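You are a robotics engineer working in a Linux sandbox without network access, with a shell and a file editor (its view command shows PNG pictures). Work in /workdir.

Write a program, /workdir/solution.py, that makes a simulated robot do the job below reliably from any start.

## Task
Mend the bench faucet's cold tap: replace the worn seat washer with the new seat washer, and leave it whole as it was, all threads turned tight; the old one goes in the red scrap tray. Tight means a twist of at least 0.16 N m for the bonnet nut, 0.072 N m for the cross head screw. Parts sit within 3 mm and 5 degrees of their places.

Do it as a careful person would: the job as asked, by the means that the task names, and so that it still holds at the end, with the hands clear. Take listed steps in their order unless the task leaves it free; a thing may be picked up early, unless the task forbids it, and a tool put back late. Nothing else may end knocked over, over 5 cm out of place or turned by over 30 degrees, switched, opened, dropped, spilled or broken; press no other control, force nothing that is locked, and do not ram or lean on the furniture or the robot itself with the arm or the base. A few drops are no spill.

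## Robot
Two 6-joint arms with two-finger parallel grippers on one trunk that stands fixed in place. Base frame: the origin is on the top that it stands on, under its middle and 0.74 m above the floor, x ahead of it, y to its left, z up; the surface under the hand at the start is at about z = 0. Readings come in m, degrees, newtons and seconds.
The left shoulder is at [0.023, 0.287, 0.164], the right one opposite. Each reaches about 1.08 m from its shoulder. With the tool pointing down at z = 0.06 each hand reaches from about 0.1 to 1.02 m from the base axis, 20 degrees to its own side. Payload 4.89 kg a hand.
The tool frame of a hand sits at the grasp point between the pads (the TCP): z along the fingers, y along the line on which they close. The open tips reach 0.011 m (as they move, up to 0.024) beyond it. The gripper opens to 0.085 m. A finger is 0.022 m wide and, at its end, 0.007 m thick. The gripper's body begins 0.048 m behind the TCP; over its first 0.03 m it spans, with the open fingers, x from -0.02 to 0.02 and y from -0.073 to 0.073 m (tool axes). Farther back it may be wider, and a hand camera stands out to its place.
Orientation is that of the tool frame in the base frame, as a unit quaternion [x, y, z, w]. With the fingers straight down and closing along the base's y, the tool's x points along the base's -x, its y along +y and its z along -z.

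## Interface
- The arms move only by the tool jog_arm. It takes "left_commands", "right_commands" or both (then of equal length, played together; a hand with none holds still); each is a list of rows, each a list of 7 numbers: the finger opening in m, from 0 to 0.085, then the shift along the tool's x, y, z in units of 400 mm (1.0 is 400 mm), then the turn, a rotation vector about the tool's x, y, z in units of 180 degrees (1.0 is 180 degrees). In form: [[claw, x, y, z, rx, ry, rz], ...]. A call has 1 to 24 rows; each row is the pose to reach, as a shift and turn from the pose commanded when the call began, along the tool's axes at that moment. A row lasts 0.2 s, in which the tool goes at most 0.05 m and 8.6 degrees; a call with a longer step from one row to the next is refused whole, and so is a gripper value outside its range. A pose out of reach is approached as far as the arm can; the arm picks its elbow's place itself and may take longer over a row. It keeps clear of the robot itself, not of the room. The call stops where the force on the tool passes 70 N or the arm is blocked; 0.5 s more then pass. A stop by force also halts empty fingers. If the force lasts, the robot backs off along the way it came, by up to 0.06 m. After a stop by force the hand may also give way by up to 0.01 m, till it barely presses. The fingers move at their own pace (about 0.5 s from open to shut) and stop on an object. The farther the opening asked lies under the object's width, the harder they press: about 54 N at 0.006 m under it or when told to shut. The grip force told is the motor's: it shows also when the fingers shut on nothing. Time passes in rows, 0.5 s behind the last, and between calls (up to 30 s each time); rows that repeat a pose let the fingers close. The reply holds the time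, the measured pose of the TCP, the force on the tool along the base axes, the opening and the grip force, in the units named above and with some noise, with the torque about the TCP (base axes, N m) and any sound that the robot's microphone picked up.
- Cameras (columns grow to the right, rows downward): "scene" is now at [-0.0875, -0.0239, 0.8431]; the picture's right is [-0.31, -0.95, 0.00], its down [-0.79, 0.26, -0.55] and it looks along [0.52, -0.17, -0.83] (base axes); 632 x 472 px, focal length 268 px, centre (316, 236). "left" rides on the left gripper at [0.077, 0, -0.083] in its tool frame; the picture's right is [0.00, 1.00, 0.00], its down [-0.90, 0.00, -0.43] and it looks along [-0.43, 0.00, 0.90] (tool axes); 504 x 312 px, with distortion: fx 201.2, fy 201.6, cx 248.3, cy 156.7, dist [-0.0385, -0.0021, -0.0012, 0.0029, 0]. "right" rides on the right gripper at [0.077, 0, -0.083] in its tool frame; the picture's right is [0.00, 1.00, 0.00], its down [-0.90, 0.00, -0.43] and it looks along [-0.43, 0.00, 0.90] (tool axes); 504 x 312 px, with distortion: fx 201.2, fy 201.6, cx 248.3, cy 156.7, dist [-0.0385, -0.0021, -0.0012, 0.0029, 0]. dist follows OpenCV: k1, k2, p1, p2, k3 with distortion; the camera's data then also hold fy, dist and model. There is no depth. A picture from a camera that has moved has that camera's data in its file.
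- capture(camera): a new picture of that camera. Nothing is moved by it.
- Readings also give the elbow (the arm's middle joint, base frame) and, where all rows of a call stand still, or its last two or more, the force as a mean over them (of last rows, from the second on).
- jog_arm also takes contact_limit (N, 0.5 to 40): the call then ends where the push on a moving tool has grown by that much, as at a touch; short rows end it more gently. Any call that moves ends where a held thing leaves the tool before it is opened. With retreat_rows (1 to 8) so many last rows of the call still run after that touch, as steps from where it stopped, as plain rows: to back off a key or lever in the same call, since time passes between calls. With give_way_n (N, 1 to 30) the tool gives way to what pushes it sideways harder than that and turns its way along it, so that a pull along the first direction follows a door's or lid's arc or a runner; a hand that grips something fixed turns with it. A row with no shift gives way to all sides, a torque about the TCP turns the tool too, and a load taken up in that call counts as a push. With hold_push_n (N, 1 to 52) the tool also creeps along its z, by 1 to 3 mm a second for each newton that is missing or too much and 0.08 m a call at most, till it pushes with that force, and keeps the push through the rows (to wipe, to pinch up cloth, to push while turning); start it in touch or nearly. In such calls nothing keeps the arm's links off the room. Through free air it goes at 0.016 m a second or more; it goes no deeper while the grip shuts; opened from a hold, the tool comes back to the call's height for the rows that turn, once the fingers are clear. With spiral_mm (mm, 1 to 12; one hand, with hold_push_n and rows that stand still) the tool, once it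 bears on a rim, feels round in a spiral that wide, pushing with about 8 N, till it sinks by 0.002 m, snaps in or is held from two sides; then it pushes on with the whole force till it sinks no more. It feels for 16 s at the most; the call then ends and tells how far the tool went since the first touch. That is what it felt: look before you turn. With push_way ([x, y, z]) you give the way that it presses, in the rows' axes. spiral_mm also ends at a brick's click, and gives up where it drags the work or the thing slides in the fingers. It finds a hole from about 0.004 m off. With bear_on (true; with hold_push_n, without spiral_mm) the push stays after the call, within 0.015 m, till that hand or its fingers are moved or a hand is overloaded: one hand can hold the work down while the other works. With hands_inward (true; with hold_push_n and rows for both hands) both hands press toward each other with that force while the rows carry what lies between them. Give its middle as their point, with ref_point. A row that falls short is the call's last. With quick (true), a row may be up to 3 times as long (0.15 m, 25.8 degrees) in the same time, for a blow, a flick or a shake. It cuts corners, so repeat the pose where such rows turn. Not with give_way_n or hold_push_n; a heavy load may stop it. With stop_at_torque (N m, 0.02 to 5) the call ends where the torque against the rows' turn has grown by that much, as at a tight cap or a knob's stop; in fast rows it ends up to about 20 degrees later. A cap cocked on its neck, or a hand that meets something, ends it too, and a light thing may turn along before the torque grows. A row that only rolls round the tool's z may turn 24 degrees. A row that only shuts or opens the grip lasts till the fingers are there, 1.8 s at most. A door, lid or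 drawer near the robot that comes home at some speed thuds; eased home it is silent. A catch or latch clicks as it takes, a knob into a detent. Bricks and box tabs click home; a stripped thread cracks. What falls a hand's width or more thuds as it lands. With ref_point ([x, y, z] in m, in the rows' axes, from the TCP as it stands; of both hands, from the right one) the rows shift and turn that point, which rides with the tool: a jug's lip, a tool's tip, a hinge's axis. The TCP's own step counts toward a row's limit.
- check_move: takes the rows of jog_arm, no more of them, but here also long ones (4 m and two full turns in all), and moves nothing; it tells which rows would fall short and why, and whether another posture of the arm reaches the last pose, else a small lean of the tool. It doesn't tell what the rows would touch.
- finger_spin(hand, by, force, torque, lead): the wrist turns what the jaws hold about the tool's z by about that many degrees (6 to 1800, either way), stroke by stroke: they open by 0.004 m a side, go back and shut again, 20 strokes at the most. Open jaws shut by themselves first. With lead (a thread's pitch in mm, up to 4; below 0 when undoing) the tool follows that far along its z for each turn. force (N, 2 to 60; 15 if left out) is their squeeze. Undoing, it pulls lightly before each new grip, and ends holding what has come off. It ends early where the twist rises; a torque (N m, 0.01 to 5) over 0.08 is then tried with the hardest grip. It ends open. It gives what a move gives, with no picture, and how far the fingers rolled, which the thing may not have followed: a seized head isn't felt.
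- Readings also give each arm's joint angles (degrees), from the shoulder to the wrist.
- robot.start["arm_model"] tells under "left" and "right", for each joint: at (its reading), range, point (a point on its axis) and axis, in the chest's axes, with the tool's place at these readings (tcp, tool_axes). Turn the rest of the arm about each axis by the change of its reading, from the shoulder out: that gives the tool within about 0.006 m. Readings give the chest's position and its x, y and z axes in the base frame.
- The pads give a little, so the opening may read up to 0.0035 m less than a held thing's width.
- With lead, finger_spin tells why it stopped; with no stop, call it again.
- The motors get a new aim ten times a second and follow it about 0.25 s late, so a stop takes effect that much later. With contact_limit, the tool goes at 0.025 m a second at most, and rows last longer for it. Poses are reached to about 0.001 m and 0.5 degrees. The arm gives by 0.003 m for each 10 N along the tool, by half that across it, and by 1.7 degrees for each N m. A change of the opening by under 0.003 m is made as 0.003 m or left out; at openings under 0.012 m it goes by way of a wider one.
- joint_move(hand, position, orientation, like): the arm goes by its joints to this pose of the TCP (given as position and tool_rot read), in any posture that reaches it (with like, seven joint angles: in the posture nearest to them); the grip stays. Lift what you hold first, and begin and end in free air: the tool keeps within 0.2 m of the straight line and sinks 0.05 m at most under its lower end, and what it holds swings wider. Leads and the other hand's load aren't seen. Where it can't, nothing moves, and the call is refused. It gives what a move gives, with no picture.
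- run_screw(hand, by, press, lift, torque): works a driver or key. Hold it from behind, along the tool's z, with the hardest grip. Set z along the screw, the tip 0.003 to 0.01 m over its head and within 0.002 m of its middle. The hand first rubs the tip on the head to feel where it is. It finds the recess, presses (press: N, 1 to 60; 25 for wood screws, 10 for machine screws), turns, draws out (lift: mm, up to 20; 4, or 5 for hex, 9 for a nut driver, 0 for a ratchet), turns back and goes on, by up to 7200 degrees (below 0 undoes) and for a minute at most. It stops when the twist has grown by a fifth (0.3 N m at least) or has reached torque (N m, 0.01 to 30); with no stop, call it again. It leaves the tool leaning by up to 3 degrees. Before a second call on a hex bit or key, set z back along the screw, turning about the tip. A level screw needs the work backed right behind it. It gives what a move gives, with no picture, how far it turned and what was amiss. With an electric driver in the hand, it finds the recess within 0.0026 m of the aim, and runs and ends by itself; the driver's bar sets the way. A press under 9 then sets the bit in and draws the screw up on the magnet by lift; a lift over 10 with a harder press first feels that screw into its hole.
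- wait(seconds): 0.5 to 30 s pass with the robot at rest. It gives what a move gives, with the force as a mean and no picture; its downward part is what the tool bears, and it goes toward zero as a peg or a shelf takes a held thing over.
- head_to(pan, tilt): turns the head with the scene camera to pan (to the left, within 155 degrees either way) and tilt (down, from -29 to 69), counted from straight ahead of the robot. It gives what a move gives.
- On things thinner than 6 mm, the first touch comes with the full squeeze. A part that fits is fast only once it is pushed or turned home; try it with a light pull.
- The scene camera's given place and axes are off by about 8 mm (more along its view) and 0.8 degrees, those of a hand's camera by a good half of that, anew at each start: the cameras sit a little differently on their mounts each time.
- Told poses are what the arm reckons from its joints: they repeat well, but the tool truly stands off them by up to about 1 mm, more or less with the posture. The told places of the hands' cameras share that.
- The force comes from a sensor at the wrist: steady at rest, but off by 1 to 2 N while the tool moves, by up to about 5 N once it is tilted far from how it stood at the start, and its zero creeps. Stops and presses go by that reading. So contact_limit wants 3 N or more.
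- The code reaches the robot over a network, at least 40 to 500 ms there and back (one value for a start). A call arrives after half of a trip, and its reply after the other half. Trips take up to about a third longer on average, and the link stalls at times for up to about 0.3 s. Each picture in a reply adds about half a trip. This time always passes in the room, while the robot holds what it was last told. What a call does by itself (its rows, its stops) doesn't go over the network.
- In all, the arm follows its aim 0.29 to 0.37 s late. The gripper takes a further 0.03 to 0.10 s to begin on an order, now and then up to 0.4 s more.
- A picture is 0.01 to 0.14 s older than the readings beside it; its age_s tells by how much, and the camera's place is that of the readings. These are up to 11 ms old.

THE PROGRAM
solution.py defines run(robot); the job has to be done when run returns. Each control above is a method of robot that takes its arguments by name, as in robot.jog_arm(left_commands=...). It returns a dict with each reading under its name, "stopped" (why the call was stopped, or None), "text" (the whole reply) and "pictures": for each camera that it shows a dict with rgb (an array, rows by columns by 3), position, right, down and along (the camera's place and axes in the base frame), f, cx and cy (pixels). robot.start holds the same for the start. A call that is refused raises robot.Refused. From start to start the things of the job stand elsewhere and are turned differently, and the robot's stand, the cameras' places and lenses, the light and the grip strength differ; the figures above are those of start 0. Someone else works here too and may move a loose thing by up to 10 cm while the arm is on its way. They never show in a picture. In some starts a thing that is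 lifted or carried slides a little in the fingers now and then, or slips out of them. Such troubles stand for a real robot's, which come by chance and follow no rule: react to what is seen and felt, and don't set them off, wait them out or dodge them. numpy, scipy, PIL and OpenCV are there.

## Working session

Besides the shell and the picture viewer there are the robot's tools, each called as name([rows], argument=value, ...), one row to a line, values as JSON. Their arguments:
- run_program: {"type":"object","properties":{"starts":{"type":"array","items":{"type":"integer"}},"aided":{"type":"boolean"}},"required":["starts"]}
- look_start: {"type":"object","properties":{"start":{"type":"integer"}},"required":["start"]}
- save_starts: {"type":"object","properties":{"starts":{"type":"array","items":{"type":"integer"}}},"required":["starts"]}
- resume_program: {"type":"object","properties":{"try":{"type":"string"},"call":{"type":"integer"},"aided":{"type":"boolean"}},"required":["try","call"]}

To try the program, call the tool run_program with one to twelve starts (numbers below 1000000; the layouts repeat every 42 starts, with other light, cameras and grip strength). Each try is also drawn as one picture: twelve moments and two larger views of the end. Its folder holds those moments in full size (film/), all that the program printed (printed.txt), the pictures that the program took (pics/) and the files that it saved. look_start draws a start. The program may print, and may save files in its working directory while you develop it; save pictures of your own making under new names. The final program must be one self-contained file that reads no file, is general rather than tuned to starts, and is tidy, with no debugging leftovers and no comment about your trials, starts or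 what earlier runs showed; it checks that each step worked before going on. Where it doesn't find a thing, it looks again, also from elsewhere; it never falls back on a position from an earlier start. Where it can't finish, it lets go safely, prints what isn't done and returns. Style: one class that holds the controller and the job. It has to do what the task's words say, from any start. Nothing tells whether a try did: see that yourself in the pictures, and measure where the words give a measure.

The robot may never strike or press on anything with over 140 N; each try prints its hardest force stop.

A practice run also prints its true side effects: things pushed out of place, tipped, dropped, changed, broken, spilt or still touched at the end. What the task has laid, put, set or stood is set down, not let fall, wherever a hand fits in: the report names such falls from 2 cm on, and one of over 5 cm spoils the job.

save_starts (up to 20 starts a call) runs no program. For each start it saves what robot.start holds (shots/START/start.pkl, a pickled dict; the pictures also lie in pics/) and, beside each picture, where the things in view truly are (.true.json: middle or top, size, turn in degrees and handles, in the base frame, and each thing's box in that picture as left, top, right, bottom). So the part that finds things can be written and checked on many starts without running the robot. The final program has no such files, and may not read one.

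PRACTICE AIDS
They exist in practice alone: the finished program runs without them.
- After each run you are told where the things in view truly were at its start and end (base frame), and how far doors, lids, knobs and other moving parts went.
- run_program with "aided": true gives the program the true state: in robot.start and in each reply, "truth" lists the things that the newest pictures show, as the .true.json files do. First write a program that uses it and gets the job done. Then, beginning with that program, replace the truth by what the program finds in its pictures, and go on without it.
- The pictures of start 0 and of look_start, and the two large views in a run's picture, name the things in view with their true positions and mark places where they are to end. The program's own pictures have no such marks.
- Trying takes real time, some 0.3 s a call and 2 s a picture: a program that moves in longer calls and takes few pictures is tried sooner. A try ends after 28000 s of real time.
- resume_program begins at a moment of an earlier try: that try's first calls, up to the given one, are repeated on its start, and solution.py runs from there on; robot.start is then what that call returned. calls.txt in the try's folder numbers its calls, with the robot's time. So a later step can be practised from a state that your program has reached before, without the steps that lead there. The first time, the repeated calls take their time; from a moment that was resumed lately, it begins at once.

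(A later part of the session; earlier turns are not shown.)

run_program(starts=[64,65,67,68,69,70,71,72,73,74], aided=true)

```text
start 64: the program ran to its end; ended at 756 s after 433 calls; force stops 0; side effects: bf washer worn was dropped, not set down; picture: runs/050_start64/film.png
truly, at the start (base frame, m): bench faucet middle [0.26, -0.137, 0.077], turned -52.0 degrees; new seat washer middle [0.214, 0.115, 0.015], turned -72.0 degrees; fluted cold handle middle [0.315, -0.159, 0.116], turned -52.0 degrees; blue button cap middle [0.315, -0.159, 0.144], turned -52.0 degrees; scrap top [0.32, -0.429, 0.004], turned -100.0 degrees; short cross screwdriver middle [0.399, 0.18, 0.086], turned -83.0 degrees; faucet leaflet middle [0.616, -0.133, 0.133], turned -92.0 degrees; red shop towel middle [0.323, -0.674, 0.018], its own corners [[0.279, -0.665, 0.001], [0.243, -0.732, 0.015], [0.362, -0.822, 0.003], [0.341, -0.547, 0.001]], 33% lying open; red scrap tray middle [0.32, -0.429, 0.011], turned -100.0 degrees; faucet parts board middle [0.335, 0.192, 0.03], turned -83.0 degrees
truly, at the end (base frame, m): bench faucet middle [0.26, -0.137, 0.077], turned -52.0 degrees; new seat washer middle [0.41, -0.07, 0.006], turned -72.0 degrees; fluted cold handle middle [0.493, -0.445, 0.02], turned -85.0 degrees; blue button cap middle [0.245, -0.264, 0.007], turned 53.0 degrees; cold stem cartridge middle [0.429, -0.121, 0.009], turned -69.0 degrees; bonnet nut middle [0.426, -0.181, 0.014], turned -98.0 degrees; cross head screw middle [0.447, -0.034, 0.004], turned 151.0 degrees; worn seat washer middle [0.356, -0.165, 0.068], turned -53.0 degrees; scrap top [0.32, -0.43, 0.004], turned -99.0 degrees; short cross screwdriver middle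 [0.387, -0.127, 0.015], turned 6.0 degrees; faucet leaflet middle [0.62, -0.133, 0.133], turned -91.0 degrees; red scrap tray middle [0.32, -0.43, 0.011], turned -99.0 degrees; faucet parts board middle [0.334, 0.191, 0.03], turned -83.0 degrees
   dropped blue cap ([0.245, -0.264, 0.007], 180)
   dropped handle ([0.493, -0.445, 0.02], 90)
   screw look 249 {'name': 'cross head screw', 'centre': [0.447, -0.034, 0.004], 'size': [0.009, 0.009, 0.015], 'yaw': 151.0, 'tilt': 77, 'foot_top_z': [-0.004, 0.011]}
   screw look 253 {'name': 'cross head screw', 'centre': [0.447, -0.034, 0.004], 'size': [0.009, 0.009, 0.015], 'yaw': 151.0, 'tilt': 77, 'foot_top_z': [-0.004, 0.011]}
   screw look 257 {'name': 'cross head screw', 'centre': [0.447, -0.034, 0.004], 'size': [0.009, 0.009, 0.015], 'yaw': 151.0, 'tilt': 77, 'foot_top_z': [-0.004, 0.011]}
   dropped bonnet nut ([0.375, -0.191, 0.075], 0)
   dropped cartridge ([0.429, -0.121, 0.009], 103)
   dropped worn washer ([0.356, -0.165, 0.068], 0)
   dropped screwdriver ([0.387, -0.127, 0.015], 91)
The cold tap has its new washer and is whole again.

start 65: the program ran to its end; ended at 746 s after 463 calls; force stops 0; side effects: bf washer worn was dropped, not set down; picture: runs/050_start65/film.png
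truly, at the start (base frame, m): bench faucet middle [0.258, 0.055, 0.077], turned -70.0 degrees; fluted cold handle middle [0.303, 0.017, 0.116], turned -70.0 degrees; blue button cap middle [0.303, 0.017, 0.144], turned -70.0 degrees; scrap top [0.337, -0.266, 0.004], turned -116.0 degrees; short cross screwdriver middle [0.428, 0.38, 0.086], turned -99.0 degrees; faucet leaflet middle [0.618, 0.029, 0.133], turned -87.0 degrees; red scrap tray middle [0.337, -0.266, 0.011], turned -116.0 degrees; faucet parts board middle [0.371, 0.409, 0.03], turned -99.0 degrees
truly, at the end (base frame, m): bench faucet middle [0.258, 0.055, 0.077], turned -70.0 degrees; new seat washer middle [0.429, 0.052, 0.006], turned 104.0 degrees; fluted cold handle middle [0.342, -0.015, 0.086], turned -69.0 degrees; blue button cap middle [0.417, 0.088, 0.007], turned -98.0 degrees; cold stem cartridge middle [0.227, -0.09, 0.021], turned -69.0 degrees; bonnet nut middle [0.271, -0.02, 0.075], turned 51.0 degrees; cross head screw middle [0.332, -0.012, 0.112], turned -87.0 degrees; worn seat washer middle [0.381, 0.036, 0.007], turned 170.0 degrees; scrap top [0.337, -0.266, 0.004], turned -116.0 degrees; short cross screwdriver middle [0.404, 0.23, 0.013], turned -79.0 degrees; faucet leaflet middle [0.618, 0.029, 0.133], turned -87.0 degrees; red scrap tray middle [0.337, -0.266, 0.011], turned -116.0 degrees; red shop towel middle [0.323, -0.524, 0.018], its own corners [[0.279, -0.515, 0.001], [0.243, -0.582, 0.015], [0.362, -0.672, 0.003], [0.341, -0.397, 0.001]], 33% lying open
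   dropped blue cap ([0.417, 0.088, 0.007], 180)
   dropped handle ([0.343, -0.015, 0.086], 0)
   dropped bonnet nut ([0.271, -0.02, 0.075], 0)
   dropped cartridge ([0.227, -0.09, 0.021], 0)
   dropped worn washer ([0.381, 0.036, 0.007], 90)
   dropped screwdriver ([0.404, 0.23, 0.013], 89)
The cold tap has its new washer and is whole again.

start 67: the program ran to its end; ended at 848 s after 458 calls; force stops 0; side effects: bf washer worn was dropped, not set down; picture: runs/050_start67/film.png
truly, at the start (base frame, m): bench faucet middle [0.245, 0.047, 0.077], turned -81.0 degrees; fluted cold handle middle [0.282, 0.001, 0.116], turned -81.0 degrees; blue button cap middle [0.282, 0.001, 0.144], turned -81.0 degrees; scrap top [0.317, -0.202, 0.004], turned -79.0 degrees; short cross screwdriver middle [0.425, 0.372, 0.086], turned -91.0 degrees; faucet leaflet middle [0.624, 0.018, 0.133], turned -91.0 degrees; faucet parts board middle [0.364, 0.392, 0.03], turned -91.0 degrees; red scrap tray middle [0.317, -0.202, 0.011], turned -79.0 degrees
truly, at the end (base frame, m): bench faucet middle [0.245, 0.047, 0.077], turned -81.0 degrees; fluted cold handle middle [0.404, 0.027, 0.024], turned -76.0 degrees; blue button cap middle [0.008, 0.346, 0.011], turned 69.0 degrees; cold stem cartridge middle [0.279, -0.09, 0.021], turned -68.0 degrees; bonnet nut middle [0.46, -0.086, 0.014], turned -160.0 degrees; cross head screw middle [0.502, -0.034, 0.008], turned -27.0 degrees; worn seat washer middle [0.245, -0.02, 0.068], turned -79.0 degrees; scrap top [0.317, -0.203, 0.004], turned -79.0 degrees; short cross screwdriver middle [0.355, 0.072, 0.013], turned -179.0 degrees; red scrap tray middle [0.317, -0.203, 0.011], turned -79.0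 degrees; faucet leaflet middle [0.624, 0.019, 0.133], turned -91.0 degrees; red shop towel middle [0.323, -0.524, 0.018], its own corners [[0.279, -0.515, 0.001], [0.243, -0.582, 0.015], [0.361, -0.673, 0.003], [0.341, -0.397, 0.001]], 33% lying open
   dropped blue cap ([0.008, 0.346, 0.011], 90)
   dropped handle ([0.325, 0.006, 0.209], 0)
   dropped bonnet nut []
   dropped cartridge []
   dropped worn washer []
   dropped screwdriver ([0.355, 0.072, 0.013], 89)
The cold tap has its new washer and is whole again.

start 68: the program ran to its end; ended at 680 s after 445 calls; force stops 0; side effects: bf washer worn was dropped, not set down; bf handle was dropped, not set down; bf bonnet was dropped, not set down; bf driver was dropped, not set down; picture: runs/050_start68/film.png
truly, at the start (base frame, m): bench faucet middle [0.232, -0.098, 0.077], turned -110.0 degrees; new seat washer middle [0.218, 0.237, 0.015], turned -102.0 degrees; fluted cold handle middle [0.241, -0.156, 0.116], turned -110.0 degrees; blue button cap middle [0.241, -0.156, 0.144], turned -110.0 degrees; scrap top [0.275, -0.349, 0.004], turned -108.0 degrees; faucet leaflet middle [0.565, -0.17, 0.133], turned -92.0 degrees; short cross screwdriver middle [0.344, 0.201, 0.086], turned -96.0 degrees; red scrap tray middle [0.275, -0.349, 0.011], turned -108.0 degrees; red shop towel middle [0.273, -0.674, 0.018], its own corners [[0.229, -0.665, 0.001], [0.193, -0.732, 0.015], [0.312, -0.822, 0.003], [0.291, -0.547, 0.001]], 33% lying open
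truly, at the end (base frame, m): 
   dropped blue cap ([0.284, -0.15, 0.069], 0)
   dropped handle ([0.236, -0.11, 0.208], 0)
   dropped bonnet nut ([0.241, -0.156, 0.099], 0)
   dropped cartridge []
   dropped worn washer []
   dropped screwdriver ([0.343, 0.202, 0.085], 3)
The cold tap has its new washer and is whole again.

start 69: the program ran to its end; ended at 799 s after 477 calls; force stops 0; side effects: bf washer worn was dropped, not set down; picture: runs/050_start69/film.png
truly, at the start (base frame, m): bench faucet middle [0.243, -0.137, 0.077], turned -104.0 degrees; fluted cold handle middle [0.259, -0.193, 0.116], turned -104.0 degrees; blue button cap middle [0.259, -0.193, 0.144], turned -104.0 degrees; scrap top [0.299, -0.386, 0.004], turned -63.0 degrees; short cross screwdriver middle [0.366, 0.13, 0.086], turned -89.0 degrees; faucet leaflet middle [0.578, -0.2, 0.133], turned -89.0 degrees; red shop towel middle [0.273, -0.674, 0.018], its own corners [[0.229, -0.665, 0.001], [0.193, -0.732, 0.015], [0.312, -0.822, 0.003], [0.291, -0.547, 0.001]], 33% lying open; red scrap tray middle [0.299, -0.386, 0.011], turned -63.0 degrees; faucet parts board middle [0.304, 0.148, 0.03], turned -89.0 degrees
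truly, at the end (base frame, m): bench faucet middle [0.243, -0.137, 0.077], turned -104.0 degrees; new seat washer middle [0.39, -0.21, 0.006], turned -88.0 degrees; fluted cold handle middle [0.443, -0.177, 0.02], turned -26.0 degrees; blue button cap middle [0.474, -0.173, 0.012], turned -80.0 degrees; cold stem cartridge middle [0.17, -0.249, 0.009], turned 7.0 degrees; bonnet nut middle [0.026, 0.138, 0.014], turned -9.0 degrees; cross head screw middle [0.391, 0.024, 0.004], turned 22.0 degrees; worn seat washer middle [0.219, -0.182, 0.069], turned 167.0 degrees; scrap top [0.299, -0.388, 0.004], turned -64.0 degrees; short cross screwdriver middle [0.367, -0.202, 0.013], turned -3.0 degrees; red scrap tray middle [0.299, -0.388, 0.011], turned -64.0 degrees; faucet leaflet middle [0.578, -0.2, 0.133], turned -89.0 degrees; faucet parts board middle [0.303, 0.149, 0.03], turned -89.0 degrees
   dropped blue cap ([0.472, -0.171, 0.011], 90)
   dropped handle ([0.443, -0.177, 0.02], 90)
   screw look 268 {'name': 'cross head screw', 'centre': [0.391, 0.024, 0.004], 'size': [0.009, 0.009, 0.015], 'yaw': 22.0, 'tilt': 77, 'foot_top_z': [-0.004, 0.011]}
   screw look 272 {'name': 'cross head screw', 'centre': [0.391, 0.024, 0.004], 'size': [0.009, 0.009, 0.015], 'yaw': 22.0, 'tilt': 77, 'foot_top_z': [-0.004, 0.011]}
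   screw look 276 {'name': 'cross head screw', 'centre': [0.391, 0.024, 0.004], 'size': [0.009, 0.009, 0.015], 'yaw': 22.0, 'tilt': 77, 'foot_top_z': [-0.004, 0.011]}
   dropped bonnet nut ([0.026, 0.138, 0.014], 90)
   dropped cartridge ([0.22, -0.169, 0.071], 103)
   dropped worn washer ([0.219, -0.182, 0.069], 90)
   dropped screwdriver ([0.367, -0.202, 0.013], 89)
The cold tap has its new washer and is whole again.

start 70: the program ran to its end; ended at 695 s after 427 calls; force stops 0; side effects: bf washer worn was dropped, not set down; picture: runs/050_start70/film.png
truly, at the start (base frame, m): bench faucet middle [0.309, -0.161, 0.077], turned -66.0 degrees; new seat washer middle [0.188, 0.21, 0.015], turned 23.0 degrees; fluted cold handle middle [0.356, -0.195, 0.116], turned -66.0 degrees; blue button cap middle [0.356, -0.195, 0.144], turned -66.0 degrees; scrap top [0.322, -0.485, 0.004], turned -83.0 degrees; short cross screwdriver middle [0.351, 0.159, 0.086], turned -93.0 degrees; red scrap tray middle [0.322, -0.485, 0.011], turned -83.0 degrees; red shop towel middle [0.323, -0.724, 0.018], its own corners [[0.279, -0.715, 0.001], [0.244, -0.782, 0.015], [0.362, -0.872, 0.003], [0.341, -0.597, 0.001]], 33% lying open; faucet leaflet middle [0.62, -0.185, 0.133], turned -88.0 degrees; faucet parts board middle [0.291, 0.181, 0.03], turned -93.0 degrees
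truly, at the end (base frame, m): 
   dropped blue cap ([0.387, -0.154, 0.019], 180)
   dropped handle ([0.49, -0.036, 0.02], 90)
   screw look 244 {'name': 'cross head screw', 'centre': [0.488, -0.01, 0.004], 'size': [0.009, 0.009, 0.015], 'yaw': 173.0, 'tilt': 76, 'foot_top_z': [-0.003, 0.01]}
   dropped bonnet nut ([0.439, -0.148, 0.013], 180)
   dropped cartridge ([0.447, -0.206, 0.021], 0)
   dropped worn washer ([0.458, -0.163, 0.007], 90)
   dropped screwdriver ([0.355, -0.196, 0.213], 2)
The cold tap has its new washer and is whole again.

start 71: the program ran to its end; ended at 843 s after 505 calls; force stops 0; side effects: bf washer worn was dropped, not set down; bf bonnet was dropped, not set down; bf driver was dropped, not set down; bf handle was dropped, not set down; picture: runs/050_start71/film.png
truly, at the start (base frame, m): bench faucet middle [0.242, -0.075, 0.077], turned -64.0 degrees; fluted cold handle middle [0.291, -0.108, 0.116], turned -64.0 degrees; blue button cap middle [0.291, -0.108, 0.144], turned -64.0 degrees; scrap top [0.336, -0.357, 0.004], turned -74.0 degrees; faucet leaflet middle [0.614, -0.058, 0.133], turned -94.0 degrees; red shop towel middle [0.323, -0.624, 0.018], its own corners [[0.279, -0.615, 0.001], [0.243, -0.682, 0.015], [0.362, -0.772, 0.003], [0.341, -0.497, 0.001]], 33% lying open; red scrap tray middle [0.336, -0.357, 0.011], turned -74.0 degrees; short cross screwdriver middle [0.422, 0.288, 0.086], turned -91.0 degrees
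truly, at the end (base frame, m): bench faucet middle [0.242, -0.075, 0.077], turned -64.0 degrees; new seat washer middle [0.412, -0.037, 0.006], turned 2.0 degrees; fluted cold handle middle [0.179, -0.181, 0.02], turned -83.0 degrees; blue button cap middle [0.266, -0.147, 0.069], turned -63.0 degrees; cold stem cartridge middle [0.479, -0.017, 0.009], turned -40.0 degrees; bonnet nut middle [0.325, -0.216, 0.013], turned -10.0 degrees; cross head screw middle [0.105, -0.028, 0.004], turned 95.0 degrees; worn seat washer middle [0.352, -0.04, 0.006], turned -81.0 degrees; scrap top [0.336, -0.357, 0.004], turned -74.0 degrees; red scrap tray middle [0.336, -0.357, 0.011], turned -74.0 degrees; faucet leaflet middle [0.614, -0.058, 0.133], turned -94.0 degrees; red shop towel middle [0.323, -0.624, 0.018], its own corners [[0.279, -0.615, 0.001], [0.243, -0.682, 0.015], [0.362, -0.772, 0.003], [0.341, -0.497, 0.001]], 33% lying open; short cross screwdriver middle [0.404, 0.227, 0.022], turned -61.0 degrees
   dropped blue cap ([0.266, -0.147, 0.069], 0)
   dropped handle ([0.179, -0.181, 0.02], 90)
   dropped bonnet nut ([0.325, -0.216, 0.013], 180)
   dropped cartridge ([0.479, -0.017, 0.009], 103)
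   dropped worn washer ([0.352, -0.04, 0.006], 0)
   dropped screwdriver ([0.404, 0.227, 0.022], 89)
The cold tap has its new washer and is whole again.

start 72: the program ran to its end; ended at 782 s after 415 calls; force stops 0; side effects: bf washer worn was dropped, not set down; picture: runs/050_start72/film.png
truly, at the start (base frame, m): bench faucet middle [0.31, -0.191, 0.077], turned -91.0 degrees; fluted cold handle middle [0.339, -0.242, 0.116], turned -91.0 degrees; blue button cap middle [0.339, -0.242, 0.144], turned -91.0 degrees; scrap top [0.3, -0.419, 0.004], turned -106.0 degrees; faucet leaflet middle [0.573, -0.146, 0.133], turned -87.0 degrees; short cross screwdriver middle [0.32, 0.122, 0.086], turned -88.0 degrees; red scrap tray middle [0.3, -0.419, 0.011], turned -106.0 degrees
truly, at the end (base frame, m): 
   dropped blue cap ([0.166, -0.262, 0.007], 0)
   dropped handle ([0.381, -0.243, 0.209], 0)
   dropped bonnet nut []
   dropped cartridge ([0.457, -0.311, 0.009], 103)
   dropped worn washer ([0.355, -0.296, 0.068], 0)
   dropped screwdriver ([0.336, -0.243, 0.21], 2)
The cold tap has its new washer and is whole again.

start 73: the program ran to its end; ended at 916 s after 440 calls; force stops 0; side effects: none; picture: runs/050_start73/film.png
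truly, at the start (base frame, m): bench faucet middle [0.261, 0.064, 0.077], turned -130.0 degrees; fluted cold handle middle [0.251, 0.006, 0.116], turned -130.0 degrees; blue button cap middle [0.251, 0.006, 0.144], turned -130.0 degrees; scrap top [0.288, -0.216, 0.004], turned -112.0 degrees; faucet leaflet middle [0.566, 0.067, 0.133], turned -86.0 degrees; short cross screwdriver middle [0.352, 0.401, 0.086], turned -91.0 degrees
truly, at the end (base frame, m): bench faucet middle [0.261, 0.064, 0.077], turned -130.0 degrees; fluted cold handle middle [0.251, 0.006, 0.116], turned -128.0 degrees; blue button cap middle [0.367, -0.151, 0.007], turned -139.0 degrees; scrap top [0.288, -0.216, 0.004], turned -112.0 degrees; short cross screwdriver middle [0.347, 0.399, 0.086], turned 29.0 degrees; faucet parts board middle [0.289, 0.421, 0.03], turned -91.0 degrees; faucet leaflet middle [0.566, 0.067, 0.133], turned -86.0 degrees
   dropped blue cap ([0.367, -0.151, 0.007], 180)
Stopped: the driver doesn't get hold of the screw. Not done: undo the screw and take off the handle; screw; take off the bonnet nut; pull the cartridge; take out the worn washer; drop; last.

start 74: the program ran to its end; ended at 822 s after 459 calls; force stops 0; side effects: bf washer worn was dropped, not set down; picture: runs/050_start74/film.png
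truly, at the start (base frame, m): bench faucet middle [0.278, 0.15, 0.077], turned -79.0 degrees; fluted cold handle middle [0.316, 0.106, 0.116], turned -79.0 degrees; blue button cap middle [0.316, 0.106, 0.144], turned -79.0 degrees; scrap top [0.323, -0.179, 0.004], turned -103.0 degrees; short cross screwdriver middle [0.395, 0.47, 0.086], turned -99.0 degrees; faucet leaflet middle [0.625, 0.14, 0.133], turned -90.0 degrees
truly, at the end (base frame, m): bench faucet middle [0.278, 0.15, 0.077], turned -79.0 degrees; new seat washer middle [0.181, 0.069, 0.006], turned 133.0 degrees; fluted cold handle middle [0.285, 0.065, 0.086], turned -76.0 degrees; cold stem cartridge middle [0.199, 0.112, 0.009], turned -80.0 degrees; bonnet nut middle [-0.009, -0.079, 0.013], turned 10.0 degrees; cross head screw middle [0.286, 0.065, 0.104], turned 58.0 degrees; scrap top [0.323, -0.181, 0.004], turned -104.0 degrees; short cross screwdriver middle [0.407, 0.115, 0.041], turned -51.0 degrees; faucet leaflet middle [0.625, 0.14, 0.133], turned -90.0 degrees; red scrap tray middle [0.323, -0.181, 0.011], turned -104.0 degrees; faucet parts board middle [0.338, 0.498, 0.03], turned -99.0 degrees
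   dropped blue cap ([0.507, -0.044, 0.011], 90)
   dropped handle ([0.287, 0.065, 0.086], 0)
   dropped bonnet nut ([-0.009, -0.079, 0.013], 180)
   dropped cartridge ([0.199, 0.112, 0.009], 103)
   dropped worn washer ([0.325, 0.215, 0.019], 90)
   dropped screwdriver ([0.407, 0.115, 0.041], 117)
The cold tap has its new washer and is whole again.
```

```bash
cd /workdir; grep -n "done:\|~held\|~moved\|!!" runs/050_start73/x_log.txt | cut -c1-170; awk '/done: take off the cap/{c=1} c' runs/050_start73/x_log.txt | cut -c1-165 | grep -v "travel<\|settle<\|lift_tip\|roll<screw_strokes\|capture\|rise<" | head -60
```

```text
9:== call 7 t 11 done: survey the bench worker left tap-true [-3.6 11.8]
37:   ~held 37 new seat washer [-7.9  0.5 21.9] tilt 1 
65:== call 68 t 121 done: lay the new washer ready 
84:== call 87 t 160 done: find the cold tap's axis worker left tap-true [-0.9  0.1]
93:   ~held 95 blue button cap [ 0.5  1.  21.9] tilt 0 
100:   ~moved 102 blue button cap [0.32, -0.107, 0.191] -> [0.367, -0.151, 0.007] yaw -130.0 -139.0 tilt 180
120:== call 121 t 216 done: take off the cap 
132:   ~held 133 short cross screwdriver [-1.1 -0.2 37.7] tilt 2 
138:   ~held 139 short cross screwdriver [ 0.9  0.2 38.3] tilt 2 (SLID)
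158:   ~held 158 short cross screwdriver [ 1.5 -0.3 41.8] tilt 2 (SLID)
171:   ~held 170 short cross screwdriver [-0.2 -1.4 41.5] tilt 2 (SLID)
176:   ~held 174 short cross screwdriver [ 0.7  0.4 41.4] tilt 2 (SLID)
179:   ~held 176 short cross screwdriver [-0.4 -1.3 42. ] tilt 2 (SLID)
186:   ~held 182 short cross screwdriver [ 1.  -0.1 43.3] tilt 2 (SLID)
200:   ~held 195 short cross screwdriver [-0.7 -0.8 42.3] tilt 2 (SLID)
204:   ~held 198 short cross screwdriver [ 0.6 -0.1 43.4] tilt 2 (SLID)
212:   ~held 205 short cross screwdriver [-1.3 -0.8 43.5] tilt 1 (SLID)
223:   ~held 215 short cross screwdriver [ 0.4  0.1 43.1] tilt 0 (SLID)
230:   ~held 221 short cross screwdriver [ 3.6 -0.8 40.8] tilt 3 (SLID)
336:   ~held 326 short cross screwdriver [ 1.6 -1.2 40.8] tilt 4 (SLID)
340:   ~held 329 short cross screwdriver [ 2.5  0.4 41.2] tilt 4 (SLID)
377:   ~held 365 short cross screwdriver [ 5.4 -0.  43. ] tilt 0 (SLID)
439:   ~held 427 short cross screwdriver [ 4.5  1.5 43.7] tilt 1 (SLID)
441:   ~held 428 short cross screwdriver [ 3.2 -0.2 43.6] tilt 1 (SLID)
== call 121 t 216 done: take off the cap 
128  227.5 l   352.4   393.5  219.6   28.2  -0.3 F   0.0  -0.2   0.1 Tz  0.01 g 41.1  0N set_fingers<open_for<take_driver<take_off_handle  
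130  233.5 l   350.0   401.9  123.4   28.4   0.0 F   0.2  -0.3   0.0 Tz  0.02 g 41.1  0N feel<take_driver<take_off_handle  
131  235.3 l   350.0   401.9  123.5   28.4   0.0 F   0.2  -0.2   0.1 Tz  0.02 g 41.1  0N set_fingers<open_for<find_flats<take_driver<take_off_handle  
132  237.3 l   350.0   401.9  123.5   28.4   0.0 F   0.6  -0.2  -0.3 Tz  0.01 g 25.8 50N set_fingers<close_on<find_flats<take_driver<take_off_handle  
133  241.1 l   349.9   401.7  173.7   28.4   0.0 F   0.4   0.2  -1.6 Tz  0.01 g 25.8 51N feel<take_driver<take_off_handle  
   ~held 133 short cross screwdriver [-1.1 -0.2 37.7] tilt 2 
134  242.7 l   350.0   401.8  233.3   28.4   0.0 F   0.0  -0.1  -1.4 Tz  0.00 g 25.8 50N move<take_driver<take_off_handle  
   ~held 139 short cross screwdriver [ 0.9  0.2 38.3] tilt 2 (SLID)
141  256.8 l   242.9    -5.6  246.9 -201.1  -0.3 F   0.5   0.0   1.4 Tz  0.02 g 25.8 50N feel<touch_down<gauge_tip<screw_strokes<take_off_handle  STOP
144  261.8 l   247.8     7.3  245.1 -201.6   0.2 F  -0.5   0.7   7.7 Tz  0.04 g 25.8 50N screw_stroke<screw_strokes<take_off_handle  
145  265.8 l   250.8     8.6  244.8   68.6   0.2 F   0.3  -0.6   5.3 Tz  0.00 g 25.8 51N roll<screw_stroke<screw_strokes<take_off_handle  
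150  276.2 l   248.3     6.7  244.8 -201.5  -0.0 F   0.0   1.3   5.9 Tz  0.02 g 25.8 51N screw_stroke<screw_strokes<take_off_handle  
151  280.0 l   251.0     8.0  245.2   68.4  -0.2 F  -0.8   0.1   4.3 Tz  0.00 g 25.8 51N roll<screw_stroke<screw_strokes<take_off_handle  
155  289.0 l   248.2     6.6  246.2 -201.6  -0.0 F   0.3   1.1   7.4 Tz  0.02 g 25.8 51N screw_stroke<screw_strokes<take_off_handle  
156  292.8 l   251.1     7.8  245.9   68.5  -0.2 F  -0.3   0.3   5.1 Tz  0.00 g 25.8 51N roll<screw_stroke<screw_strokes<take_off_handle  
   ~held 158 short cross screwdriver [ 1.5 -0.3 41.8] tilt 2 (SLID)
161  303.1 l   248.6     6.7  250.1 -201.6  -0.0 F  -1.4   1.2  13.9 Tz  0.01 g 25.8 50N screw_stroke<screw_strokes<take_off_handle  
165  310.2 l   243.4    -6.3  250.4 -200.9   0.1 F   0.3  -0.2   0.7 Tz  0.02 g 25.8 51N feel<touch_down<gauge_tip<screw_strokes<take_off_handle  STOP
169  316.6 l   248.1     6.8  249.6 -201.4   0.1 F   1.5   1.3   6.3 Tz  0.01 g 25.8 50N screw_stroke<screw_strokes<take_off_handle  
170  320.4 l   250.6     8.5  250.5   68.4   0.2 F  -0.5   1.1   7.3 Tz  0.00 g 25.8 51N roll<screw_stroke<screw_strokes<take_off_handle  
   ~held 170 short cross screwdriver [-0.2 -1.4 41.5] tilt 2 (SLID)
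174  329.4 l   248.6     6.5  250.4 -201.3  -0.1 F   0.2   1.5   5.9 Tz  0.02 g 25.8 50N screw_stroke<screw_strokes<take_off_handle  
   ~held 174 short cross screwdriver [ 0.7  0.4 41.4] tilt 2 (SLID)
175  333.2 l   251.0     8.2  251.0   68.2   0.1 F  -0.5   1.3   5.5 Tz  0.00 g 25.8 51N roll<screw_stroke<screw_strokes<take_off_handle  
   ~held 176 short cross screwdriver [-0.4 -1.3 42. ] tilt 2 (SLID)
179  342.1 l   248.2     7.3  252.1 -201.6   0.0 F   0.4   0.9   7.1 Tz  0.01 g 25.8 51N screw_stroke<screw_strokes<take_off_handle  
180  345.9 l   250.9     7.7  251.5   68.2  -0.1 F  -0.7   0.8   5.0 Tz  0.00 g 25.8 50N roll<screw_stroke<screw_strokes<take_off_handle  
   ~held 182 short cross screwdriver [ 1.  -0.1 43.3] tilt 2 (SLID)
184  355.1 l   248.2     6.7  253.1 -201.3  -0.0 F  -0.7   0.3   9.1 Tz  0.02 g 25.8 50N screw_stroke<screw_strokes<take_off_handle  
185  358.9 l   251.0     7.7  253.6   68.2   0.0 F  -1.0   1.9  10.3 Tz -0.01 g 25.8 50N roll<screw_stroke<screw_strokes<take_off_handle  
189  368.4 l   243.5    -6.3  251.7 -201.6  -0.2 F   0.1  -0.5   0.9 Tz  0.02 g 25.8 51N feel<touch_down<gauge_tip<screw_strokes<take_off_handle  STOP
193  374.8 l   248.2     7.1  253.3 -201.1   0.2 F  -0.7   0.8   7.6 Tz  0.02 g 25.8 51N screw_stroke<screw_strokes<take_off_handle  
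194  378.6 l   251.1     7.6  254.1   68.7  -0.1 F  -0.5   0.6   7.2 Tz -0.01 g 25.8 51N roll<screw_stroke<screw_strokes<take_off_handle  
   ~held 195 short cross screwdriver [-0.7 -0.8 42.3] tilt 2 (SLID)
   ~held 198 short cross screwdriver [ 0.6 -0.1 43.4] tilt 2 (SLID)
199  389.2 l   249.0     7.3  254.2 -201.1  -0.1 F  -0.3   0.1   5.0 Tz  0.03 g 25.8 51N screw_stroke<screw_strokes<take_off_handle  
200  393.0 l   251.2     7.7  254.2   68.8   0.0 F   0.3   0.1   2.3 Tz  0.01 g 25.8 51N roll<screw_stroke<screw_strokes<take_off_handle  
204  402.0 l   248.1     7.5  257.3 -201.2  -0.1 F  -0.7   2.1  12.9 Tz  0.02 g 25.8 51N screw_stroke<screw_strokes<take_off_handle  
205  405.8 l   252.5     6.4  257.5   68.5   0.2 F   0.9  -1.1  10.7 Tz  0.02 g 25.8 51N roll<screw_stroke<screw_strokes<take_off_handle  
   ~held 205 short cross screwdriver [-1.3 -0.8 43.5] tilt 1 (SLID)
209  415.2 l   244.0    -5.9  252.0 -201.3  -0.1 F  -0.2  -0.1   1.2 Tz  0.02 g 25.8 51N feel<touch_down<gauge_tip<screw_strokes<take_off_handle  STOP
212  420.2 l   247.2     8.5  257.4 -201.3   0.2 F  -1.0   1.4  12.3 Tz  0.01 g 25.8 51N screw_stroke<screw_strokes<take_off_handle  
213  424.8 l   252.7     8.3  257.3   68.5   0.5 F   0.4  -1.9  10.5 Tz  0.01 g 25.8 51N roll<screw_stroke<screw_strokes<take_off_handle  
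   ~held 215 short cross screwdriver [ 0.4  0.1 43.1] tilt 0 (SLID)
217  435.2 l   242.1    -5.2  252.1 -201.2   0.4 F   0.0  -0.2   1.4 Tz  0.02 g 25.8 50N feel<touch_down<gauge_tip<screw_strokes<take_off_handle  STOP
220  440.2 l   250.4     6.9  254.1 -201.2   0.3 F   0.8  -1.0   4.8 Tz  0.01 g 25.8 50N screw_stroke<screw_strokes<take_off_handle  
221  444.2 l   250.7     6.7  252.8   68.5   0.1 F   0.6  -0.2  -0.1 Tz -0.88 g 29.6 51N roll<screw_stroke<screw_strokes<take_off_handle  
   ~held 221 short cross screwdriver [ 3.6 -0.8 40.8] tilt 3 (SLID)
225  453.2 l   249.8     6.8  252.4 -201.3   0.0 F   0.0  -0.3   4.5 Tz  0.01 g 29.6 51N screw_stroke<screw_strokes<take_off_handle  
226  457.0 l   250.6     6.5  252.2   68.7   0.1 F  -0.6  -0.1   2.7 Tz  0.01 g 29.6 51N roll<screw_stroke<screw_strokes<take_off_handle  
230  466.0 l   249.6     6.8  252.2 -201.3   0.0 F   0.1   0.5   5.3 Tz  0.01 g 29.6 51N screw_stroke<screw_strokes<take_off_handle  
231  469.8 l   251.0     6.2  252.5   68.4  -0.1 F  -0.6   0.3   5.0 Tz  0.02 g 29.6 50N roll<screw_stroke<screw_strokes<take_off_handle  
235  478.8 l   250.0     6.8  252.2 -201.4   0.1 F  -0.2   0.4   4.3 Tz  0.02 g 29.6 51N screw_stroke<screw_strokes<take_off_handle  
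236  482.6 l   251.0     6.4  252.2   68.7  -0.1 F  -0.3   0.4   2.0 Tz  0.01 g 29.6 51N roll<screw_stroke<screw_strokes<take_off_handle  
240  491.5 l   250.1     6.9  252.3 -201.1   0.1 F   0.0   0.4   5.7 Tz  0.02 g 29.2 51N screw_stroke<screw_strokes<take_off_handle  
241  495.3 l   251.2     6.4  252.4   68.7   0.1 F  -0.5   0.8   4.7 Tz  0.01 g 29.2 51N roll<screw_stroke<screw_strokes<take_off_handle  
245  504.3 l   250.2     7.2  252.4 -201.2   0.0 F  -0.3   0.1   4.7 Tz  0.02 g 29.2 52N screw_stroke<screw_strokes<take_off_handle  
246  508.1 l   250.8     6.3  252.2   68.4  -0.1 F  -0.1   0.3   5.5 Tz  0.01 g 29.2 51N roll<screw_stroke<screw_strokes<take_off_handle  
250  517.1 l   250.0     6.7  252.2 -201.3  -0.1 F  -0.3   0.3   5.7 Tz  0.02 g 29.2 51N screw_stroke<screw_strokes<take_off_handle  
```

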